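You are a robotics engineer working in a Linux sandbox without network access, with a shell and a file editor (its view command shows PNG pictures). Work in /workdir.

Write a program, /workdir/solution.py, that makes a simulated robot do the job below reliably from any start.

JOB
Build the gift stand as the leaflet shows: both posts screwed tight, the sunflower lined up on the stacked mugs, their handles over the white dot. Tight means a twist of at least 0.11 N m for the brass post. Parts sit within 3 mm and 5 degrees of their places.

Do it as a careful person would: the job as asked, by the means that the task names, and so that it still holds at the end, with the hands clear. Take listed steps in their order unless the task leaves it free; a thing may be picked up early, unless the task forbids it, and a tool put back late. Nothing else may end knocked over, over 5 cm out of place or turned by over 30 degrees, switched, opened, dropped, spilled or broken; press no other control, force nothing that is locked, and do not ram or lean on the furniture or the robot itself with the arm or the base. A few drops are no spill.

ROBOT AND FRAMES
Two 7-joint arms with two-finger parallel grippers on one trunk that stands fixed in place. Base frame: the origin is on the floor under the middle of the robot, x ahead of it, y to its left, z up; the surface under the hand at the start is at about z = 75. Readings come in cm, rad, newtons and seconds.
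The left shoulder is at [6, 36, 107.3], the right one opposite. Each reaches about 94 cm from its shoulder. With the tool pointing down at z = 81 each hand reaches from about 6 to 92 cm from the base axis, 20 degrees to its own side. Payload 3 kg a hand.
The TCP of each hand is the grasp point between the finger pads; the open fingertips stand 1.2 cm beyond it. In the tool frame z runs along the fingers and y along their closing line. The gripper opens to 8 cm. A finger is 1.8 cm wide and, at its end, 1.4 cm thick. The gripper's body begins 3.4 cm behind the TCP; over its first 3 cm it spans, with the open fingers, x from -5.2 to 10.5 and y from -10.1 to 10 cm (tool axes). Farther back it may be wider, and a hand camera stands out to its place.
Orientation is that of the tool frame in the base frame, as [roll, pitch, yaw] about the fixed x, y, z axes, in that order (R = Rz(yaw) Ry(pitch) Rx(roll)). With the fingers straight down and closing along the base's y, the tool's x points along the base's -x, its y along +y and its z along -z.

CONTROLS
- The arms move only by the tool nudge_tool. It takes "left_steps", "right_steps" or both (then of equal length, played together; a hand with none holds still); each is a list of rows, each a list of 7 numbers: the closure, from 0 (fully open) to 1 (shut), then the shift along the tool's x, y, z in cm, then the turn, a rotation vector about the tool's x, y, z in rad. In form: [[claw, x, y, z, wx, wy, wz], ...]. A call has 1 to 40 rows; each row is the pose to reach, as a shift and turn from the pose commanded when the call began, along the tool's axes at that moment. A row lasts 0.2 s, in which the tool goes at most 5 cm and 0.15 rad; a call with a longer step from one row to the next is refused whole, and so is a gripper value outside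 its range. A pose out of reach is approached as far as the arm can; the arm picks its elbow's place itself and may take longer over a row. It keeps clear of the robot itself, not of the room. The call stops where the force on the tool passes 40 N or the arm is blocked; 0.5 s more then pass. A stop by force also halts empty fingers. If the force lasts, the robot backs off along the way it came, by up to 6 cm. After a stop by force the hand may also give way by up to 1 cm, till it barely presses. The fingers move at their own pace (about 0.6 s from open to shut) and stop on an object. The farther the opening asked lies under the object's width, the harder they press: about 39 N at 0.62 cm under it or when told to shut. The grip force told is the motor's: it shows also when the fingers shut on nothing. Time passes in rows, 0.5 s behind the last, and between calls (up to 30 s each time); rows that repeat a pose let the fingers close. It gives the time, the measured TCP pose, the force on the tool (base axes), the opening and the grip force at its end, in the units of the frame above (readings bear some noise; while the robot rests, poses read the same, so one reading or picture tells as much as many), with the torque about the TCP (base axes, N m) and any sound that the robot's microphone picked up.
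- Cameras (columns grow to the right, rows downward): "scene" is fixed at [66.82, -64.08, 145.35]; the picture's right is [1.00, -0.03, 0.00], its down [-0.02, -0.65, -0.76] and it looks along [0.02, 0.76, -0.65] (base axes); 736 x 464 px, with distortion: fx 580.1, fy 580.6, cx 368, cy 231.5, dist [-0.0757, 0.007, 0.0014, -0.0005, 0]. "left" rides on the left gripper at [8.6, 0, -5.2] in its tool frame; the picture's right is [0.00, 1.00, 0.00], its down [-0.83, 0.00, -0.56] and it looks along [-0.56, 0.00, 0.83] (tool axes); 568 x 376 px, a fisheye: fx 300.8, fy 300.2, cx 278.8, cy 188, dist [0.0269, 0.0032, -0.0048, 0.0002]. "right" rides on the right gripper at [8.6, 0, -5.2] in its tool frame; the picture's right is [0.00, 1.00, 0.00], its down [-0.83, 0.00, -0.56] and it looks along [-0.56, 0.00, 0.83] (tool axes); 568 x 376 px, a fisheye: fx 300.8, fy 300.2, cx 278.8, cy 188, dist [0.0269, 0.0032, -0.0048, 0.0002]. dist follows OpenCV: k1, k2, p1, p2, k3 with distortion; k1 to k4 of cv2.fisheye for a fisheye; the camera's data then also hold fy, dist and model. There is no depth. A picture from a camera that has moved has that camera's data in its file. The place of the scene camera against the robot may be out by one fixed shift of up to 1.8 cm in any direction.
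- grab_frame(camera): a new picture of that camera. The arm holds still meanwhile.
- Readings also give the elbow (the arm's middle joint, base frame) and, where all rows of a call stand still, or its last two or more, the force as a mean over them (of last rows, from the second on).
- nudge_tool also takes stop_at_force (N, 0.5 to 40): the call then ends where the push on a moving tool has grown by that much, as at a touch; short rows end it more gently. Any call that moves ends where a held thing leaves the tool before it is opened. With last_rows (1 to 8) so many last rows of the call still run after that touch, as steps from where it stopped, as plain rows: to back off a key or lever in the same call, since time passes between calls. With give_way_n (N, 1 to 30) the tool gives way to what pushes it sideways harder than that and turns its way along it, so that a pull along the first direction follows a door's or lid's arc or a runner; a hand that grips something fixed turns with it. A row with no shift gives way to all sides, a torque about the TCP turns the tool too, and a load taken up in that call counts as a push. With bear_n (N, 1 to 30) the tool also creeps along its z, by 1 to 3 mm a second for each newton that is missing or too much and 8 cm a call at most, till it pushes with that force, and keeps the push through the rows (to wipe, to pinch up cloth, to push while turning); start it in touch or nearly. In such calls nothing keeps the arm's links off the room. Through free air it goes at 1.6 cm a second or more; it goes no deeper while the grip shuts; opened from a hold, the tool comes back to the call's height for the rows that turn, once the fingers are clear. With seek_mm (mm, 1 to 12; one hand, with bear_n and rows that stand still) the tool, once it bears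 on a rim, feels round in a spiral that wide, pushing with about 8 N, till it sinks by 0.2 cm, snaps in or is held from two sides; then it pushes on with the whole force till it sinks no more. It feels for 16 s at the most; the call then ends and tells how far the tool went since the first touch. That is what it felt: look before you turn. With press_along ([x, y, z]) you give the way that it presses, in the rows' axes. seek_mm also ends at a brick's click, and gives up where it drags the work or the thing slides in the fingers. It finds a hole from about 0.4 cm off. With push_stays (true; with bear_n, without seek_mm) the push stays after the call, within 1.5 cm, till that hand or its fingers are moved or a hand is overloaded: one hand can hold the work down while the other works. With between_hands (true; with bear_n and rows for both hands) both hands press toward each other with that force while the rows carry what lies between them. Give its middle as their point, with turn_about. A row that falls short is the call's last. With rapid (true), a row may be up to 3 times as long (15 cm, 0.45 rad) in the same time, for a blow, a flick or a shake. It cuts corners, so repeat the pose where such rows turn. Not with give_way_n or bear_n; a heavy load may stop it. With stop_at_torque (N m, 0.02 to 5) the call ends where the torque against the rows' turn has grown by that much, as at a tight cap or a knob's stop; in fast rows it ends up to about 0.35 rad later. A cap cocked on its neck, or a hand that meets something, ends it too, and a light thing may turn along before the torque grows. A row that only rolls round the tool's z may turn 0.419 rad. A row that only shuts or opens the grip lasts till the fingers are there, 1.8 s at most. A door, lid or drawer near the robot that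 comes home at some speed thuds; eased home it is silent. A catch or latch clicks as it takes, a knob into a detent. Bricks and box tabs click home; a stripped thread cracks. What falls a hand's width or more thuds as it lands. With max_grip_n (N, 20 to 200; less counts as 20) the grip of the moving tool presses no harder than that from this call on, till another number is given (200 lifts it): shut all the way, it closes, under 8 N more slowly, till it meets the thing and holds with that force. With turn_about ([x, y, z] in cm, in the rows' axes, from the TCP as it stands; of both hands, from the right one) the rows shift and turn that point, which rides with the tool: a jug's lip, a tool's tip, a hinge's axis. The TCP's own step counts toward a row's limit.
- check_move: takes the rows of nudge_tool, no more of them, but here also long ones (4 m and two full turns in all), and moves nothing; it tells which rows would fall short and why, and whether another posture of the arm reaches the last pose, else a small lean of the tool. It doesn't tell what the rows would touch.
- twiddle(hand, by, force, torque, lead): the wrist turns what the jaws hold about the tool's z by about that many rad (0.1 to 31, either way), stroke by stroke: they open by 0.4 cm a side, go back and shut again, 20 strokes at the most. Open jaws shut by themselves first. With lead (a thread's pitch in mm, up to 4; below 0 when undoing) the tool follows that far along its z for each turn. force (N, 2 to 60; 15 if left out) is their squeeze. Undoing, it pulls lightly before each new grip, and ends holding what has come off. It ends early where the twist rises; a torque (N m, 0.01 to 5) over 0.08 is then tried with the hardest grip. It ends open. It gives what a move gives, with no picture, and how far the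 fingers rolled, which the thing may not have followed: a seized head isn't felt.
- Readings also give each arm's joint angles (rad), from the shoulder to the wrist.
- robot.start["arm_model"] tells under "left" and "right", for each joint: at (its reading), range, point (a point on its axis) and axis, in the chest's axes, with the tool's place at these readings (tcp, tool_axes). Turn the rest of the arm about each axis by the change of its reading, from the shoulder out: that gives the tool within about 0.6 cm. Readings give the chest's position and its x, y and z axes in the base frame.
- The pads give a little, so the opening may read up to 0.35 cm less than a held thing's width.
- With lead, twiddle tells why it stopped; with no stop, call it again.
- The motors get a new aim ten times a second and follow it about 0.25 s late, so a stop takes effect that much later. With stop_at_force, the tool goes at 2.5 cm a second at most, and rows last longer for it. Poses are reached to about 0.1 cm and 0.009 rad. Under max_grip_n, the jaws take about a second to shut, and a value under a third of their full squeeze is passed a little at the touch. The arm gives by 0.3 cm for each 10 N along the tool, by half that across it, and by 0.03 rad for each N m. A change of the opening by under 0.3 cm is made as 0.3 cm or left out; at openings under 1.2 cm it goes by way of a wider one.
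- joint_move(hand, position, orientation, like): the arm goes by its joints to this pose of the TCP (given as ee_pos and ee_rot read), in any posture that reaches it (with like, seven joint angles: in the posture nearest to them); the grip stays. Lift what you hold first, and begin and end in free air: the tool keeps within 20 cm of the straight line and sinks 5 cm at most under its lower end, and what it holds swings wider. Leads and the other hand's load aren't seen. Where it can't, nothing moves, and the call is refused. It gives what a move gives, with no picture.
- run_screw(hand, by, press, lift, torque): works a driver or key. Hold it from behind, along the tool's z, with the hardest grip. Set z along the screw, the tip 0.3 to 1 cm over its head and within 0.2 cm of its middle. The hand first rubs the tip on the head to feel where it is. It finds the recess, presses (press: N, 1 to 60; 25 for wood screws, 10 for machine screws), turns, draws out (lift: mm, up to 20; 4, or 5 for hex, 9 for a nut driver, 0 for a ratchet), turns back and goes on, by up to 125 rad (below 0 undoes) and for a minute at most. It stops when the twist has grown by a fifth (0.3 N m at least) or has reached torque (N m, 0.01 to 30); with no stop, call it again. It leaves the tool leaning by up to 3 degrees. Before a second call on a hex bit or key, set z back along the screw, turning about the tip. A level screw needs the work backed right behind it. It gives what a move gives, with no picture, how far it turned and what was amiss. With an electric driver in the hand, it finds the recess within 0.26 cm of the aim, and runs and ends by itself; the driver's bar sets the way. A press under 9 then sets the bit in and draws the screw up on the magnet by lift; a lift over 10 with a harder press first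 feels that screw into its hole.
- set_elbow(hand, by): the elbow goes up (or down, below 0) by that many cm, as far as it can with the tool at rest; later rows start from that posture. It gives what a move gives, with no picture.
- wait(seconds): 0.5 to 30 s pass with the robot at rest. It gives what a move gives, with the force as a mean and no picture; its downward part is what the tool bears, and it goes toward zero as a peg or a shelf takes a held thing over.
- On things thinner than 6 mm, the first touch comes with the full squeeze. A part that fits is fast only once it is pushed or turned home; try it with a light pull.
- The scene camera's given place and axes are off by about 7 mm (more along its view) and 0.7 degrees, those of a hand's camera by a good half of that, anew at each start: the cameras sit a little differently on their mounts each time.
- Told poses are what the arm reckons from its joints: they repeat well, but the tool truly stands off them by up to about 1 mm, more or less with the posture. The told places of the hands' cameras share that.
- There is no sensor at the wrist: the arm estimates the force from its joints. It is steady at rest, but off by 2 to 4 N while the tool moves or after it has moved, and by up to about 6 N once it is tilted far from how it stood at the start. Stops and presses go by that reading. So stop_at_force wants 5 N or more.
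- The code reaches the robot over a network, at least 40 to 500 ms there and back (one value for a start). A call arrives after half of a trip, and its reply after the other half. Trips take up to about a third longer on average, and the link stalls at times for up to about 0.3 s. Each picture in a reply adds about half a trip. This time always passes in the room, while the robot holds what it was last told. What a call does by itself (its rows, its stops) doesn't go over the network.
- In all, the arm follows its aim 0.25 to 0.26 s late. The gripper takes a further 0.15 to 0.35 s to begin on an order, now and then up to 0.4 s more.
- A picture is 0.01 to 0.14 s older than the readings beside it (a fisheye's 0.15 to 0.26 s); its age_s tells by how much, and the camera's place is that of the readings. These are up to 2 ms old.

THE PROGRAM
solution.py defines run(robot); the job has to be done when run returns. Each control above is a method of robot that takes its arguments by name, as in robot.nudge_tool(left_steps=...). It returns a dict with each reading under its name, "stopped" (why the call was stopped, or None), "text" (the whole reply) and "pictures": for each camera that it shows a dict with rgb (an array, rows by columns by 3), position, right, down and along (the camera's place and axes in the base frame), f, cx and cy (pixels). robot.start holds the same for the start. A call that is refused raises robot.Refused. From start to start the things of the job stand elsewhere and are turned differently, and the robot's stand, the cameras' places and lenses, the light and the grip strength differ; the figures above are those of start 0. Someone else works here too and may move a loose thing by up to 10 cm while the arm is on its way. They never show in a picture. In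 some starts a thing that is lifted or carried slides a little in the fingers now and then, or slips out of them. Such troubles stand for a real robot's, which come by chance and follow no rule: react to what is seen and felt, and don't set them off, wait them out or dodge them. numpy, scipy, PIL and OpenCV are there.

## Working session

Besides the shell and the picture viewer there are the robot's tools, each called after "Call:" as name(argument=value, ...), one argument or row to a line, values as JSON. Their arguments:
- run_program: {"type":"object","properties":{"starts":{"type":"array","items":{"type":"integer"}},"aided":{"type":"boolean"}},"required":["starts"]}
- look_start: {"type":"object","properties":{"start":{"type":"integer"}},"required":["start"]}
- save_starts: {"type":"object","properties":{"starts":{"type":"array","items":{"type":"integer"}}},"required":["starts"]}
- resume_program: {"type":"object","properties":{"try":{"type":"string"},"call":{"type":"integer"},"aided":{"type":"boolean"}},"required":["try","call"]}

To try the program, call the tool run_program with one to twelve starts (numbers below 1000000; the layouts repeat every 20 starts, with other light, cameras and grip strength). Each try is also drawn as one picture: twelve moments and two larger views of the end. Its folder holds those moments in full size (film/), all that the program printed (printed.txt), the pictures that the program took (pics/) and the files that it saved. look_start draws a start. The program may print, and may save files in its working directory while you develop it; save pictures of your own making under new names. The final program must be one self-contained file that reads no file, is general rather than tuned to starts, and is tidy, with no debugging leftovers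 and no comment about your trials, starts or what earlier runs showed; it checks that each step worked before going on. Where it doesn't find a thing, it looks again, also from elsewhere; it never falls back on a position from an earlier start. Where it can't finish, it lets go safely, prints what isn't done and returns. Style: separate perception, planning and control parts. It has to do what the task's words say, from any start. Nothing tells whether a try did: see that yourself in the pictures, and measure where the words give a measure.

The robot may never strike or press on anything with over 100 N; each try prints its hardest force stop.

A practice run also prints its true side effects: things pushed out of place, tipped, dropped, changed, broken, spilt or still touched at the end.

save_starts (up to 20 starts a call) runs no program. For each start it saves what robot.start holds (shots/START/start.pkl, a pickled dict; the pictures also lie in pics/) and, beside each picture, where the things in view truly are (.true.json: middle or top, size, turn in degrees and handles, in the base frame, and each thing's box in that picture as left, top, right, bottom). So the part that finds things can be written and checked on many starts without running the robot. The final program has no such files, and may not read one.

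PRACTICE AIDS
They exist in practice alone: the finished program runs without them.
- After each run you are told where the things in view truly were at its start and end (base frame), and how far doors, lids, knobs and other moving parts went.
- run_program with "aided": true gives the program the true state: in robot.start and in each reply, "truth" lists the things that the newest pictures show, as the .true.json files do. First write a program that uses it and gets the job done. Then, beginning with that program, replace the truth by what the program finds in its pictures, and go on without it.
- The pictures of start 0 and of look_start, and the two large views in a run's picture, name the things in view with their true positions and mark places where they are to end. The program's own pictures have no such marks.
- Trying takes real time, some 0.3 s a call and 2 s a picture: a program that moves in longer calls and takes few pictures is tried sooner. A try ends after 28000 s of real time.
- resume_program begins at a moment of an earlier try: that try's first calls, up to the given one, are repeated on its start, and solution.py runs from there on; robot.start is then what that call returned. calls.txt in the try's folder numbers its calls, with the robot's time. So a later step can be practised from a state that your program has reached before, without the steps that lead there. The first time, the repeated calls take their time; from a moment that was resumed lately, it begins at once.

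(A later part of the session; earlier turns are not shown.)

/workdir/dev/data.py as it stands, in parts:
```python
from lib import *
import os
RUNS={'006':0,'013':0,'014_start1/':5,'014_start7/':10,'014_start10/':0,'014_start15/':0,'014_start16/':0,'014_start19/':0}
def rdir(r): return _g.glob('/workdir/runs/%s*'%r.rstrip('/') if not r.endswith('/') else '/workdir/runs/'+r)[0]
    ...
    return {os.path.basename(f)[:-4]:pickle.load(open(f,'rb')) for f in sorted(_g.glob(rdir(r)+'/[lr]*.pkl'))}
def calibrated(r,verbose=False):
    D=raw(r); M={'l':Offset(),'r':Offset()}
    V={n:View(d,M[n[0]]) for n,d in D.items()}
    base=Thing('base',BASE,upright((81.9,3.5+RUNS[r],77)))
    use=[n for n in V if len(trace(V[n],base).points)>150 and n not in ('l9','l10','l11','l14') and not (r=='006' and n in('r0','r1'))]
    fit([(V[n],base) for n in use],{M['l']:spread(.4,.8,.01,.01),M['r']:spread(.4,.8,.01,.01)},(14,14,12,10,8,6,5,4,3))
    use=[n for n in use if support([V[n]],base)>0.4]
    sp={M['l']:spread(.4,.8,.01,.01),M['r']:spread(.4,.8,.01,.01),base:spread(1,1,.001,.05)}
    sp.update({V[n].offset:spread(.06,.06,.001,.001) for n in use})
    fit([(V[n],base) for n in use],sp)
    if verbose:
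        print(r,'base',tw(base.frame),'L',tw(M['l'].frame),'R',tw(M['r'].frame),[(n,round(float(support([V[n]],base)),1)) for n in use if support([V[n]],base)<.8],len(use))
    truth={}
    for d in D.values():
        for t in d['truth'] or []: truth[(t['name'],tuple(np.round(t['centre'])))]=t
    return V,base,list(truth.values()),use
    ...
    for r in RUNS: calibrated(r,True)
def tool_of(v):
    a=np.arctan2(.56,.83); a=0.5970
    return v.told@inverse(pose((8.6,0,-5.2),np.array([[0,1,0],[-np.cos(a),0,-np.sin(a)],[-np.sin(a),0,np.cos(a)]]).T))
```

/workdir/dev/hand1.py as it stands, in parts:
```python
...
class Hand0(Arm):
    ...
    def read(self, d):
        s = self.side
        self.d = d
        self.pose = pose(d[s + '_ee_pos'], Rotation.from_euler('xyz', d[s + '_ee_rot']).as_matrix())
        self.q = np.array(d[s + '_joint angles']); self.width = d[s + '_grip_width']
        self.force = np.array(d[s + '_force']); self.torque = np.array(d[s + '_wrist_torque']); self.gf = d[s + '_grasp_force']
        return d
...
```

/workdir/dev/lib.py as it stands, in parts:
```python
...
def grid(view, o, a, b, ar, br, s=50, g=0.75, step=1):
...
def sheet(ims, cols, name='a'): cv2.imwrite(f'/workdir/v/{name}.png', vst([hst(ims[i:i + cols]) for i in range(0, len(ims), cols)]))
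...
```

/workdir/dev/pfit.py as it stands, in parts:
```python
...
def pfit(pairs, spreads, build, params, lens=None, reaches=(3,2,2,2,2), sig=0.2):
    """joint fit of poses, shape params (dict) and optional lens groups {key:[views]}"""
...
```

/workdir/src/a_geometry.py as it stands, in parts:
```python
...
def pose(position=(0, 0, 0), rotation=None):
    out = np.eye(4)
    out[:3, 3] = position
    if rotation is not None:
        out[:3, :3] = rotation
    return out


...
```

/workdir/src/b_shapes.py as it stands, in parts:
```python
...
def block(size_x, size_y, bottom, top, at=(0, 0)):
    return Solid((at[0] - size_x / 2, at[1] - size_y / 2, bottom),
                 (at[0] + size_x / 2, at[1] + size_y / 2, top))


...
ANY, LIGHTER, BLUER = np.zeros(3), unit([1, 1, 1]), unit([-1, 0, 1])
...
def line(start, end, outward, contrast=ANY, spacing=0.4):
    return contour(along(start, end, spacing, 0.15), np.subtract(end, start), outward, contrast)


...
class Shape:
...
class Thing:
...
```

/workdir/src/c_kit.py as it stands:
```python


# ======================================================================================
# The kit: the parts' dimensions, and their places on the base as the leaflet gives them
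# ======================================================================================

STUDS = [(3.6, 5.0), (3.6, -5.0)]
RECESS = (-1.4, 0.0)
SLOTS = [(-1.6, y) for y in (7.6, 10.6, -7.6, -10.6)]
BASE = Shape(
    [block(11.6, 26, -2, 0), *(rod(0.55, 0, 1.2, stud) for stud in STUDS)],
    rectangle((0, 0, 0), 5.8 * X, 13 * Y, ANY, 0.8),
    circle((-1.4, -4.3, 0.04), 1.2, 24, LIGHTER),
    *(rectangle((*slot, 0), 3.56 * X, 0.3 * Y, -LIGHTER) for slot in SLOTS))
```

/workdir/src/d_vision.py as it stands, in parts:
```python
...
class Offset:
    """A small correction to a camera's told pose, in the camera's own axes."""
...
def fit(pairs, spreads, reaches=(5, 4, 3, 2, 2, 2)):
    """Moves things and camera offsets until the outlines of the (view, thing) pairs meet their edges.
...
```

```bash
cd /workdir
cat >> src/c_kit.py <<'EOF'

PADS = Shape(
    [block(0.1, 0.1, -20, -19)],
    *(edge for side in (4.9, -4.9) for edge in (
        line((0.875, side, -0.5), (0.875, side, 0.91), side * Y, -LIGHTER, 0.17),
        line((0.875, side, -0.5), (-0.875, side, -0.5), side * Y, -LIGHTER, 0.2),
        line((0.875, 0.84 * side, 0.91), (0.875, side, 0.91), X + Z, ANY, 0.15),
        line((-1.04, 0.84 * side, -0.5), (-1.04, side, -0.5), -X - Z, ANY, 0.2))))
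EOF
python3 - <<'EOF'
import re
s=open('/workdir/dev/data.py').read()
s=s.replace("    fit([(V[n],base) for n in use],sp)\n","""    pairs=[(V[n],base) for n in use]
    fit(pairs,sp,(3,2,2))
    for n in use:
        v=copy.copy(V[n]); v.offset=Offset(); pairs.append((v,Thing('p',PADS,tool_of(v))))
        V[n].offset.frame=pose()
    fit(pairs,sp,(8,6,5,4,3,2,2,2))
""").replace("import os\n","import os,copy\n")
i=s.index("def tool_of"); t=s[i:]; s=s[:i]; s=s.replace("def calibrated",t+"def calibrated")
open('/workdir/dev/data.py','w').write(s)
EOF
./py dev/data.py | cut -c1-60; cat > /tmp/t.py <<'EOF'
from data import *
V,base,truth,use=calibrated('006'); W=calibrated('014_start1/')[0]; U=calibrated('014_start15/')[0]
ims=[grid(V['r3'],(70,-17,79.4),X,Y,(-9,9),(-4,4),34),grid(V['r5'],(85,-17,79),X,Y,(-9,9),(-4,4),34),grid(W['r3'],(85,-12,79),X,Y,(-9,9),(-4,4),34),
 grid(V['r4'],(63.2,-4,76.6),Y,-X,(-9,9),(-6,6),34),grid(W['l4'],(71.5,8.5,76.2),Y,-X,(-9,9),(-6,6),34),grid(V['r0'],(85,-19,75),X,Z,(-8,10),(-1,8),34),
 grid(W['r3'],(75,-7,76.2),X,Y,(-13,14),(-8,6),22,step=2),grid(U['r4'],(70,-12,76.2),X,Y,(-13,14),(-8,6),22,step=2),grid(V['l1'],(76.1,3.5,75),Y,Z,(-14,4),(-2,4),34)]
sheet(ims,3)
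EOF
./py /tmp/t.py
```

```text
006 base [81.89  3.53 77.07  0.02  0.08  0.12] L [-0.46 -0.0
013 base [81.9   3.6  77.05  0.06 -0.01  0.14] L [-0.47 -0.0
014_start1/ base [81.88  8.55 77.03  0.04  0.02  0.02] L [-0
014_start7/ base [81.96 13.48 77.01 -0.09 -0.    0.05] L [ 0
014_start10/ base [81.97  3.45 77.04 -0.02 -0.01  0.06] L [ 
014_start15/ base [81.84  3.47 77.07 -0.02  0.01  0.2 ] L [-
014_start16/ base [81.84  3.53 76.92 -0.02  0.04  0.11] L [-
014_start19/ base [81.91  3.51 77.   -0.02  0.02  0.07] L [ 
```

View /workdir/v/a.png

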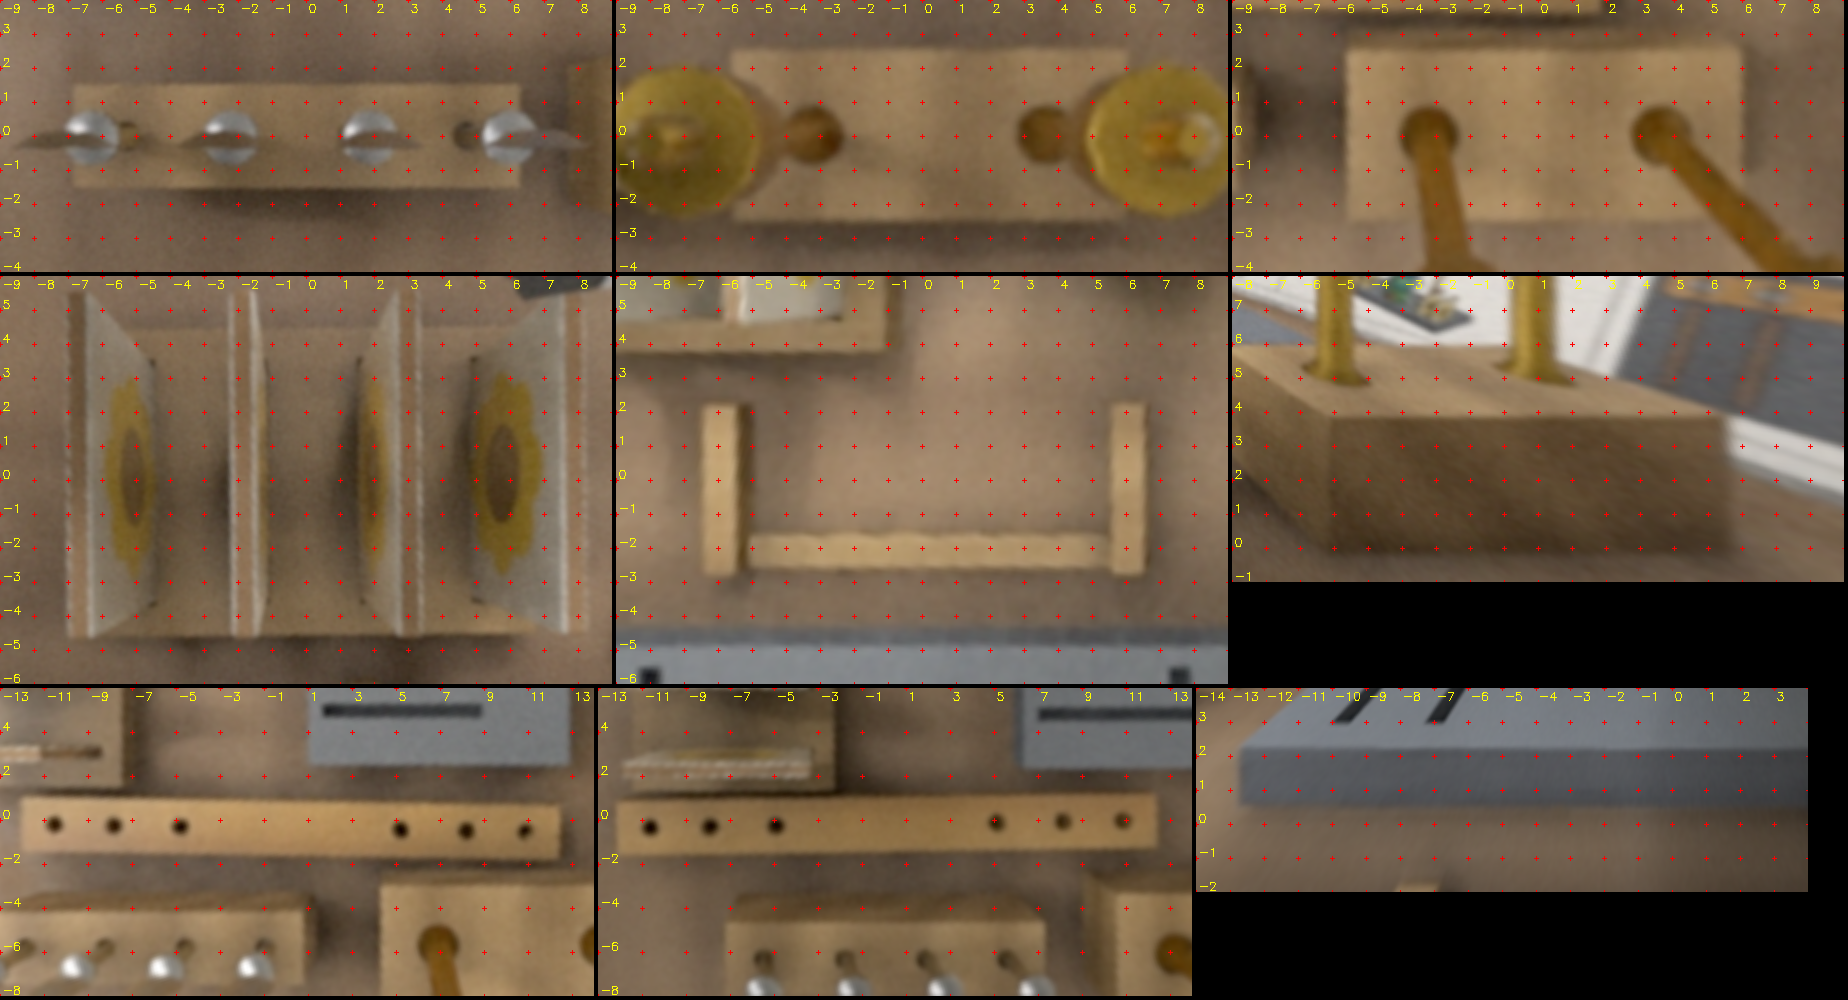

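```bash
cd /workdir; ls; ls src dev runs; cat src/a_geometry.py src/b_shapes.py
```

```text
dev
pics
py
runs
shots
solution.py
src
start0
v
dev:
base.py
cam.py
data.py
e1.py
e2.py
hand0.py
hand1.py
kin.py
lib.py
mont.py
pfit.py
vw.py

runs:
002_start1
003_start0
004_start0
005_start7
006_start0
007_start0
007_start1
007_start2
007_start3
008_start0
009_start0
010_start0
011_start0
012_start0
012_start1
012_start10
012_start15
012_start16
012_start3
012_start7
012_start8
013_start0
014_start1
014_start10
014_start15
014_start16
014_start19
014_start7

src:
a_geometry.py
b_shapes.py
c_kit.py
d_vision.py
f_arm.py
"""Builds the gift stand: posts, stacked mugs, coasters, bar and spoons, in the leaflet's order.

Lengths are in cm and angles in rad. A pose is a 4 x 4 matrix in the robot's base frame.
"""
import itertools
from dataclasses import dataclass, field

import cv2
import numpy as np
from scipy.spatial.transform import Rotation

# ======================================================================================
# Geometry
# ======================================================================================

X, Y, Z = np.eye(3)
DEG = np.pi / 180
TOOL_DOWN = np.diag([-1.0, 1.0, -1.0])


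def unit(v):
    v = np.asarray(v, float)
    return v / np.maximum(np.linalg.norm(v, axis=-1, keepdims=True), 1e-12)


def wrap(angle, period=2 * np.pi):
    return (angle + period / 2) % period - period / 2


def rot(rotvec):
    return cv2.Rodrigues(np.asarray(rotvec, float))[0]


def rotvec_of(matrix):
    return Rotation.from_matrix(matrix[:3, :3]).as_rotvec()


def pose(position=(0, 0, 0), rotation=None):
    out = np.eye(4)
    out[:3, 3] = position
    if rotation is not None:
        out[:3, :3] = rotation
    return out


def upright(position, yaw=0.0):
    return pose(position, rot(Z * yaw))


def inverse(frame):
    return pose(-frame[:3, :3].T @ frame[:3, 3], frame[:3, :3].T)


def apply(frame, points):
    return np.asarray(points, float) @ frame[:3, :3].T + frame[:3, 3]


def shifted(frame, shift):
    return pose(frame[:3, 3] + shift, frame[:3, :3])


def turned(frame, rotvec, centre):
    turn = rot(rotvec)
    return pose(centre + turn @ (frame[:3, 3] - centre), turn @ frame[:3, :3])


def yaw_of(frame):
    return np.arctan2(frame[1, 0] - frame[0, 1], frame[0, 0] + frame[1, 1])


def tilt_of(frame):
    return np.arccos(np.clip(frame[2, 2], -1, 1))


def gap(a, b):
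    """Distance and angle between two poses."""
    return np.linalg.norm(a[:3, 3] - b[:3, 3]), np.linalg.norm(rotvec_of(inverse(a) @ b))


def swing(start, end):
    """The shortest rotation, as a rotation vector, that takes one direction to another."""
    axis = np.cross(start, end)
    return unit(axis) * np.arctan2(np.linalg.norm(axis), np.dot(start, end))


def heading(azimuth):
    return np.array([np.cos(azimuth), np.sin(azimuth), 0.0])


def tool_axes(azimuth, pitch, camera_up=True):
    """Fingers closing level and pitched from straight down toward the azimuth."""
    return rot(Z * azimuth) @ rot(-Y * pitch) @ TOOL_DOWN @ rot(Z * np.pi * camera_up)




# ======================================================================================
# Shapes: solids for clearance and sight lines, outlines for finding things in pictures
# ======================================================================================

@dataclass
class Solid:
    """A box between two corners, or the cylinder along z that fits into that box."""
    low: tuple
    high: tuple
    round: bool = False

    def __post_init__(self):
        self.centre = (np.array(self.high) + self.low) / 2
        self.half = np.abs(np.array(self.high) - self.low) / 2

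    def distance(self, points):
        over = np.abs(points - self.centre) - self.half
        if self.round:
            radial = np.linalg.norm(points[..., :2] - self.centre[:2], axis=-1) - self.half[0]
            over = np.stack([radial, over[..., 2]], -1)
        return np.linalg.norm(np.maximum(over, 0), axis=-1) + np.minimum(over.max(-1), 0)

    def surface(self, spacing=0.7):
        """Points on the top and the sides."""
        ticks = [np.linspace(-h, h, int(2 * h / spacing) + 2) for h in self.half]
        points = np.stack(np.meshgrid(*ticks, indexing="ij"), -1).reshape(-1, 3)
        extent = np.abs(points[:, :2] / self.half[:2]).max(1)
        if self.round:
            points[:, :2] = unit(points[:, :2]) * (extent * self.half[0])[:, None]
        return points[(extent > 0.999) | (points[:, 2] > 0.999 * self.half[2])] + self.centre

    def hides(self, eye, points, slack):
        """Whether the solid lies on the sight line to each point, more than slack before it."""
        start, rays = eye - self.centre, points - eye
        rays = np.where(np.abs(rays) < 1e-9, 1e-9, rays)
        ends = np.sort([(-self.half - start) / rays, (self.half - start) / rays], axis=0)
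        enter, leave = ends[0].max(1), ends[1].min(1)
        if self.round:
            square = (rays[:, :2] ** 2).sum(1)
            middle = -rays[:, :2] @ start[:2] / square
            chord = middle ** 2 - (start[:2] @ start[:2] - self.half[0] ** 2) / square
            reach = np.sign(chord) * np.sqrt(np.abs(chord))
            enter, leave = np.maximum(enter, middle - reach), np.minimum(leave, middle + reach)
        return (enter < leave) & (leave > 0) & (enter < 1 - slack / np.linalg.norm(rays, axis=1))


def block(size_x, size_y, bottom, top, at=(0, 0)):
    return Solid((at[0] - size_x / 2, at[1] - size_y / 2, bottom),
                 (at[0] + size_x / 2, at[1] + size_y / 2, top))


def rod(diameter, bottom, top, at=(0, 0)):
    box = block(diameter, diameter, bottom, top, at)
    return Solid(box.low, box.high, round=True)


# An outline is a table with a row for each point of a contour. The contour runs along the tangent,
# at the radius from the centre, on the side that outward names (on the other one if flip is -1).
# The colour grows by about contrast from outside to inside; zero stands for any change.
OUTLINE = np.dtype([("centre", float, 3), ("tangent", float, 3), ("outward", float, 3),
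                    ("contrast", float, 3), ("radius", float), ("flip", float)])
ANY, LIGHTER, BLUER = np.zeros(3), unit([1, 1, 1]), unit([-1, 0, 1])


def contour(centre, tangent, outward, contrast, radius=0.0, flip=1):
    rows = np.zeros(len(centre), OUTLINE)
    for name, value in zip(OUTLINE.names, (centre, unit(tangent), outward, contrast, radius, flip)):
        rows[name] = value
    return rows


def along(start, end, spacing, margin):
    start, end = np.array(start, float), np.array(end, float)
    length = np.linalg.norm(end - start)
    steps = np.linspace(margin, length - margin, max(2, round(length / spacing)))
    return start + steps[:, None] * unit(end - start)


def line(start, end, outward, contrast=ANY, spacing=0.4):
    return contour(along(start, end, spacing, 0.15), np.subtract(end, start), outward, contrast)


def rectangle(centre, a, b, contrast=ANY, spacing=0.4):
    """The edges of the rectangle that reaches by the vectors a and b from its centre."""
    centre = np.array(centre, float)
    return np.concatenate([line(centre + out - run, centre + out + run, unit(out), contrast, spacing)
                           for out, run in ((a, b), (-a, b), (b, a), (-b, a))])


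def oval(centre, a, b, count, contrast=ANY, radius=0.0, flip=1, span=np.pi):
    """An ellipse with the half axes a and b, or its arc within span of a."""
    angles = ((np.arange(count) + 0.5) / count * 2 - 1)[:, None] * span
    spokes = np.cos(angles) * a + np.sin(angles) * b
    return contour(centre + spokes, np.cos(angles) * b - np.sin(angles) * a, unit(spokes), contrast,
                   radius, flip)


def circle(centre, diameter, count, contrast=ANY, radius=0.0, flip=1):
    return oval(np.array(centre), X * diameter / 2, Y * diameter / 2, count, contrast, radius, flip)


def both_sides(rows):
    other = rows.copy()
    other["flip"] *= -1
    return np.concatenate([rows, other])


def flanks(diameter, bottom, top, contrast=ANY, at=(0, 0), spacing=0.4):
    """The two sides of an upright cylinder."""
    centres = along((*at, bottom), (*at, top), spacing, 0.15)
    return both_sides(contour(centres, Z, 0, contrast, diameter / 2))


class Shape:
    def __init__(self, solids, *outlines):
        self.solids = solids
        self.outline = np.concatenate(outlines or [np.zeros(0, OUTLINE)])
        self.surface = np.concatenate([solid.surface() for solid in solids])

    def distance(self, points):
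        return np.min([solid.distance(points) for solid in self.solids], axis=0)


@dataclass(eq=False)
class Thing:
    name: str
    shape: Shape
    frame: np.ndarray

    @property
    def position(self):
        return self.frame[:3, 3]

    def at(self, frame):
        return Thing(self.name, self.shape, frame)

    def surface(self):
        return apply(self.frame, self.shape.surface)

    def hides(self, eye, points, slack=0.25):
        back = inverse(self.frame)
        eye, points = apply(back, eye), apply(back, points)
        return np.any([solid.hides(eye, points, slack) for solid in self.shape.solids], axis=0)
```

```bash
cd /workdir; cat src/c_kit.py src/d_vision.py src/f_arm.py
```

```text
# ======================================================================================
# The kit: the parts' dimensions, and their places on the base as the leaflet gives them
# ======================================================================================

STUDS = [(3.6, 5.0), (3.6, -5.0)]
RECESS = (-1.4, 0.0)
SLOTS = [(-1.6, y) for y in (7.6, 10.6, -7.6, -10.6)]
BASE = Shape(
    [block(11.6, 26, -2, 0), *(rod(0.55, 0, 1.2, stud) for stud in STUDS)],
    rectangle((0, 0, 0), 5.8 * X, 13 * Y, ANY, 0.8),
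    circle((-1.4, -4.3, 0.04), 1.2, 24, LIGHTER),
    *(rectangle((*slot, 0), 3.56 * X, 0.3 * Y, -LIGHTER) for slot in SLOTS))

PADS = Shape(
    [block(0.1, 0.1, -20, -19)],
    *(edge for side in (4.9, -4.9) for edge in (
        line((0.875, side, -0.5), (0.875, side, 0.91), side * Y, -LIGHTER, 0.17),
        line((0.875, side, -0.5), (-0.875, side, -0.5), side * Y, -LIGHTER, 0.2),
        line((0.875, 0.84 * side, 0.91), (0.875, side, 0.91), X + Z, ANY, 0.15),
        line((-1.04, 0.84 * side, -0.5), (-1.04, side, -0.5), -X - Z, ANY, 0.2))))


# ======================================================================================
# Perception: cameras, and fitting outlines to the edges in their pictures
# ======================================================================================

@dataclass(eq=False)
class Offset:
    """A small correction to a camera's told pose, in the camera's own axes."""
    frame: np.ndarray = field(default_factory=pose)


class View:
    """A picture, with the camera that took it and the things that may hide others in it."""

    def __init__(self, picture, mount, cover=()):
        self.lens = [picture[key] for key in ("model", "f", "fy", "cx", "cy", "dist")]
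        axes = np.array([picture["right"], picture["down"], picture["along"]]).T
        self.told = pose(picture["position"], Rotation.from_matrix(axes).as_matrix())
        self.mount, self.offset, self.cover = mount, Offset(), list(cover)
        self.image = cv2.GaussianBlur(np.asarray(picture["rgb"], np.float32) / 255, (0, 0), 0.6)

    @property
    def frame(self):
        return self.told @ self.mount.frame @ self.offset.frame

    @property
    def eye(self):
        return self.frame[:3, 3]

    def project(self, points):
        model, fx, fy, cx, cy, k = self.lens
        x, y, z = np.moveaxis(apply(inverse(self.frame), points), -1, 0)
        if model == "fisheye":
            radius = np.hypot(x, y) + 1e-9
            angle = np.minimum(np.arctan2(radius, z), 1.5)
            scale = angle * np.polyval([*k[3::-1], 1], angle ** 2) / radius
            u, v = x * scale, y * scale
        else:
            x, y = (np.clip(side / np.maximum(z, 1e-3), -1.5, 1.5) for side in (x, y))
            square = x * x + y * y
            scale = np.polyval([k[4], k[1], k[0], 1], square)
            u = x * scale + 2 * k[2] * x * y + k[3] * (square + 2 * x * x)
            v = y * scale + 2 * k[3] * x * y + k[2] * (square + 2 * y * y)
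        return np.stack([fx * u + cx, fy * v + cy], -1)

    def inside(self, pixels, margin=3):
        size = np.array(self.image.shape[1::-1])
        return np.all((pixels > margin) & (pixels < size - 1 - margin), axis=-1)

    def sees(self, points):
        seen = self.inside(self.project(points))
        for thing in self.cover:
            seen &= ~thing.hides(self.eye, points)
        return seen

    def sample(self, pixels, image=None):
        return cv2.remap(self.image if image is None else image, pixels.astype(np.float32), None,
                         cv2.INTER_LINEAR, borderMode=cv2.BORDER_REPLICATE)


@dataclass
class Trace:
    """The visible contour points of a thing in a view."""
    points: np.ndarray
    pixels: np.ndarray
    normals: np.ndarray
    contrast: np.ndarray
    rows: np.ndarray


def trace(view, thing):
    rows, turn = thing.shape.outline, thing.frame[:3, :3]
    centres, tangents = apply(thing.frame, rows["centre"]), rows["tangent"] @ turn.T
    across = np.cross(tangents, unit(centres - view.eye))
    facing = np.einsum("ij,ij->i", unit(across), rows["outward"] @ turn.T)
    sides = unit(across) * (np.where(facing < 0, -1, 1) * rows["flip"])[:, None]
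    points = centres + sides * rows["radius"][:, None]
    seen = (np.linalg.norm(across, axis=1) > 0.08) & view.sees(points + 0.08 * sides)
    seen &= ~thing.hides(view.eye, points + 0.05 * sides)
    seen &= (np.abs(facing) > 0.15) | ~rows["outward"].any(1)
    points, tangents, sides = points[seen], tangents[seen], sides[seen]
    pixels = view.project(points)
    normals = unit(view.project(points + 0.01 * tangents) - pixels) @ [[0, 1], [-1, 0]]
    normals *= np.sign(np.sum(normals * (view.project(points + 0.01 * sides) - pixels), 1))[:, None]
    return Trace(points, pixels, normals, rows["contrast"][seen], np.flatnonzero(seen))


def strength(change, contrast):
    """How well a change of colour per pixel, from outside to inside, suits the contrast."""
    return np.where(contrast.any(-1), np.sum(change * contrast, -1), np.linalg.norm(change, axis=-1))


def nearest_edges(view, traced, reach):
    """For each contour point: how many pixels outward its edge lies, and how clear that is (0 to 1)."""
    steps = np.arange(-reach - 1.0, reach + 1.01, 0.5)
    colours = view.sample(traced.pixels[:, None] + steps[:, None] * traced.normals[:, None])
    slope = strength(colours[:, :-2] - colours[:, 2:], traced.contrast[:, None])
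    before, here, after = slope[:, :-2], slope[:, 1:-1], slope[:, 2:]
    peaks = (here >= before) & (here > after) & (here > FAINTEST_EDGE)
    best = np.argmax(peaks * here * np.exp(-(steps[2:-2] / reach) ** 2), axis=1)
    before, here, after, found = (a[np.arange(len(best)), best] for a in (before, here, after, peaks))
    shift = 0.25 * (after - before) / np.maximum(2 * here - before - after, 1e-6)
    return (steps[2:-2][best] + shift) * found, found * np.minimum(here / CLEAR_EDGE, 1)


FAINTEST_EDGE, CLEAR_EDGE = 0.012, 0.04
EDGE_NOISE = 1.0


def twist(values):
    return pose(values[:3], rot(values[3:]))


def leverage(pull, points, frame):
    """How the points' image distances change as they move with a frame, in that frame's axes."""
    turn = frame[:3, :3]
    return np.hstack([pull @ turn, np.cross(points - frame[:3, 3], pull) @ turn])


def fit(pairs, spreads, reaches=(5, 4, 3, 2, 2, 2)):
    """Moves things and camera offsets until the outlines of the (view, thing) pairs meet their edges.

    spreads gives, for each thing or offset that may move, its uncertainty along and about its axes.
    """
    starts = {item: item.frame.copy() for item in spreads}
    slots = {item: slice(6 * i, 6 * i + 6) for i, item in enumerate(spreads)}
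    stiffness = 1 / np.maximum(np.concatenate(list(spreads.values())), 1e-5) ** 2
    values = np.zeros(len(stiffness))
    for reach in reaches:
        normal, drift = np.diag(stiffness), -stiffness * values
        for view, thing in pairs:
            traced = trace(view, thing)
            if not len(traced.points):
                continue
            misses, clarity = nearest_edges(view, traced, reach)
            moved = view.project(traced.points[:, None] + 0.01 * np.eye(3)) - traced.pixels[:, None]
            pull = np.einsum("ijk,ik->ij", moved, traced.normals) / 0.01
            rows = np.zeros((len(pull), len(values)))
            for item, frame, sign in ((thing, thing.frame, 1), (view.mount, view.frame, -1),
                                      (view.offset, view.frame, -1)):
                if item in slots:
                    rows[:, slots[item]] = sign * leverage(pull, traced.points, frame)
            weights = clarity / (1 + (misses / (0.15 * reach ** 1.7)) ** 2) / EDGE_NOISE ** 2
            normal += rows.T @ (rows * weights[:, None])
            drift += rows.T @ (weights * misses)
        values += np.linalg.solve(normal, drift)
        for item, start in starts.items():
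            item.frame = start @ twist(values[slots[item]])


def support(views, thing):
    """The share of a thing's visible outline that lies on an edge."""
    hits = []
    for view in views:
        traced = trace(view, thing)
        if len(traced.points):
            misses, clarity = nearest_edges(view, traced, 2)
            hits.extend(clarity * (np.abs(misses) < 0.9))
    return np.sum(hits) / max(len(hits), 20)


def spread(shift, lift, tilt, turn):
    return np.array([shift, shift, lift, tilt, tilt, turn])


# ======================================================================================
# Planning: what the arms reach
# ======================================================================================

UPPER_ARM, FOREARM, FOREARM_SKEW = 32.66, 39.28, 12.1 * DEG
FLANGE_BACK, WRIST_OFFSET = 20.7, 8.8
ROLL_MIDDLE, ROLL_RANGE = 45 * DEG, 164 * DEG


@dataclass
class Posture:
    """An arm's posture with the elbow up, and what it has to spare in stretch and in roll."""
    flange: np.ndarray
    wrist: np.ndarray
    elbow: np.ndarray
    roll: float
    spare_reach: float
    spare_roll: float
    bend: float


@dataclass
class Arm:
    """Rolls count about the tool's z, toward the side on which the last joint has more travel."""
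    sign: int

    @property
    def shoulder(self):
        return np.array([6, 36 * self.sign, 107.3])

    def posture(self, tool):
        fingers = tool[:3, 2]
        flange = tool[:3, 3] - FLANGE_BACK * fingers
        forearm = unit(flange - self.shoulder) - 0.2 * Z
        for _ in range(4):
            outward = unit(forearm - (forearm @ fingers) * fingers)
            wrist = flange - WRIST_OFFSET * outward
            stretch, ahead = np.linalg.norm(wrist - self.shoulder), unit(wrist - self.shoulder)
            up = unit(Z - ahead[2] * ahead)
            rise = np.arccos(min((stretch ** 2 + FOREARM ** 2 - UPPER_ARM ** 2) / (2 * stretch * FOREARM), 1))
            forearm = ahead * np.cos(rise + FOREARM_SKEW) - up * np.sin(rise + FOREARM_SKEW)
        elbow = wrist - FOREARM * (ahead * np.cos(rise) - up * np.sin(rise))
        roll = wrap(self.sign * np.arctan2(outward @ tool[:3, 1], -outward @ tool[:3, 0]) - ROLL_MIDDLE)
        return Posture(flange, wrist, elbow, roll + ROLL_MIDDLE, UPPER_ARM + FOREARM - stretch,
                       ROLL_RANGE - abs(roll), np.arccos(forearm @ fingers))

    def unrolled(self, position, lean):
        azimuth = np.arctan2(*(position - self.shoulder)[1::-1])
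        return rot([*lean, 0]) @ rot(Z * azimuth) @ TOOL_DOWN

    def coordinates(self, tool):
        """Position, lean and roll: straight lines in these keep the last joint within its travel."""
        lean = swing(-Z, tool[:3, 2])[:2]
        roll = self.sign * yaw_of(self.unrolled(tool[:3, 3], lean).T @ tool[:3, :3])
        joint = self.posture(tool).roll
        return np.r_[tool[:3, 3], lean, joint + wrap(roll - joint)]

    def tool_at(self, values):
        return pose(values[:3], self.unrolled(values[:3], values[3:5]) @ rot(Z * self.sign * values[5]))

    def path(self, waypoints, step, turn):
        """Poses from the first waypoint (left out) through the others, no further apart than given."""
        poses = []
        for start, end in zip(waypoints, waypoints[1:]):
            first, last = self.coordinates(start), self.coordinates(end)
            count = max(1, int(np.ceil(np.linalg.norm(last[:3] - first[:3]) / step)))
            while True:
                leg = [self.tool_at(values) for values in np.linspace(first, last, count + 1)]
                widest = max(gap(a, b)[1] for a, b in zip(leg, leg[1:]))
                if widest <= turn:
                    break
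                count = int(count * widest / turn) + 1
            poses += leg[1:]
        return poses
```

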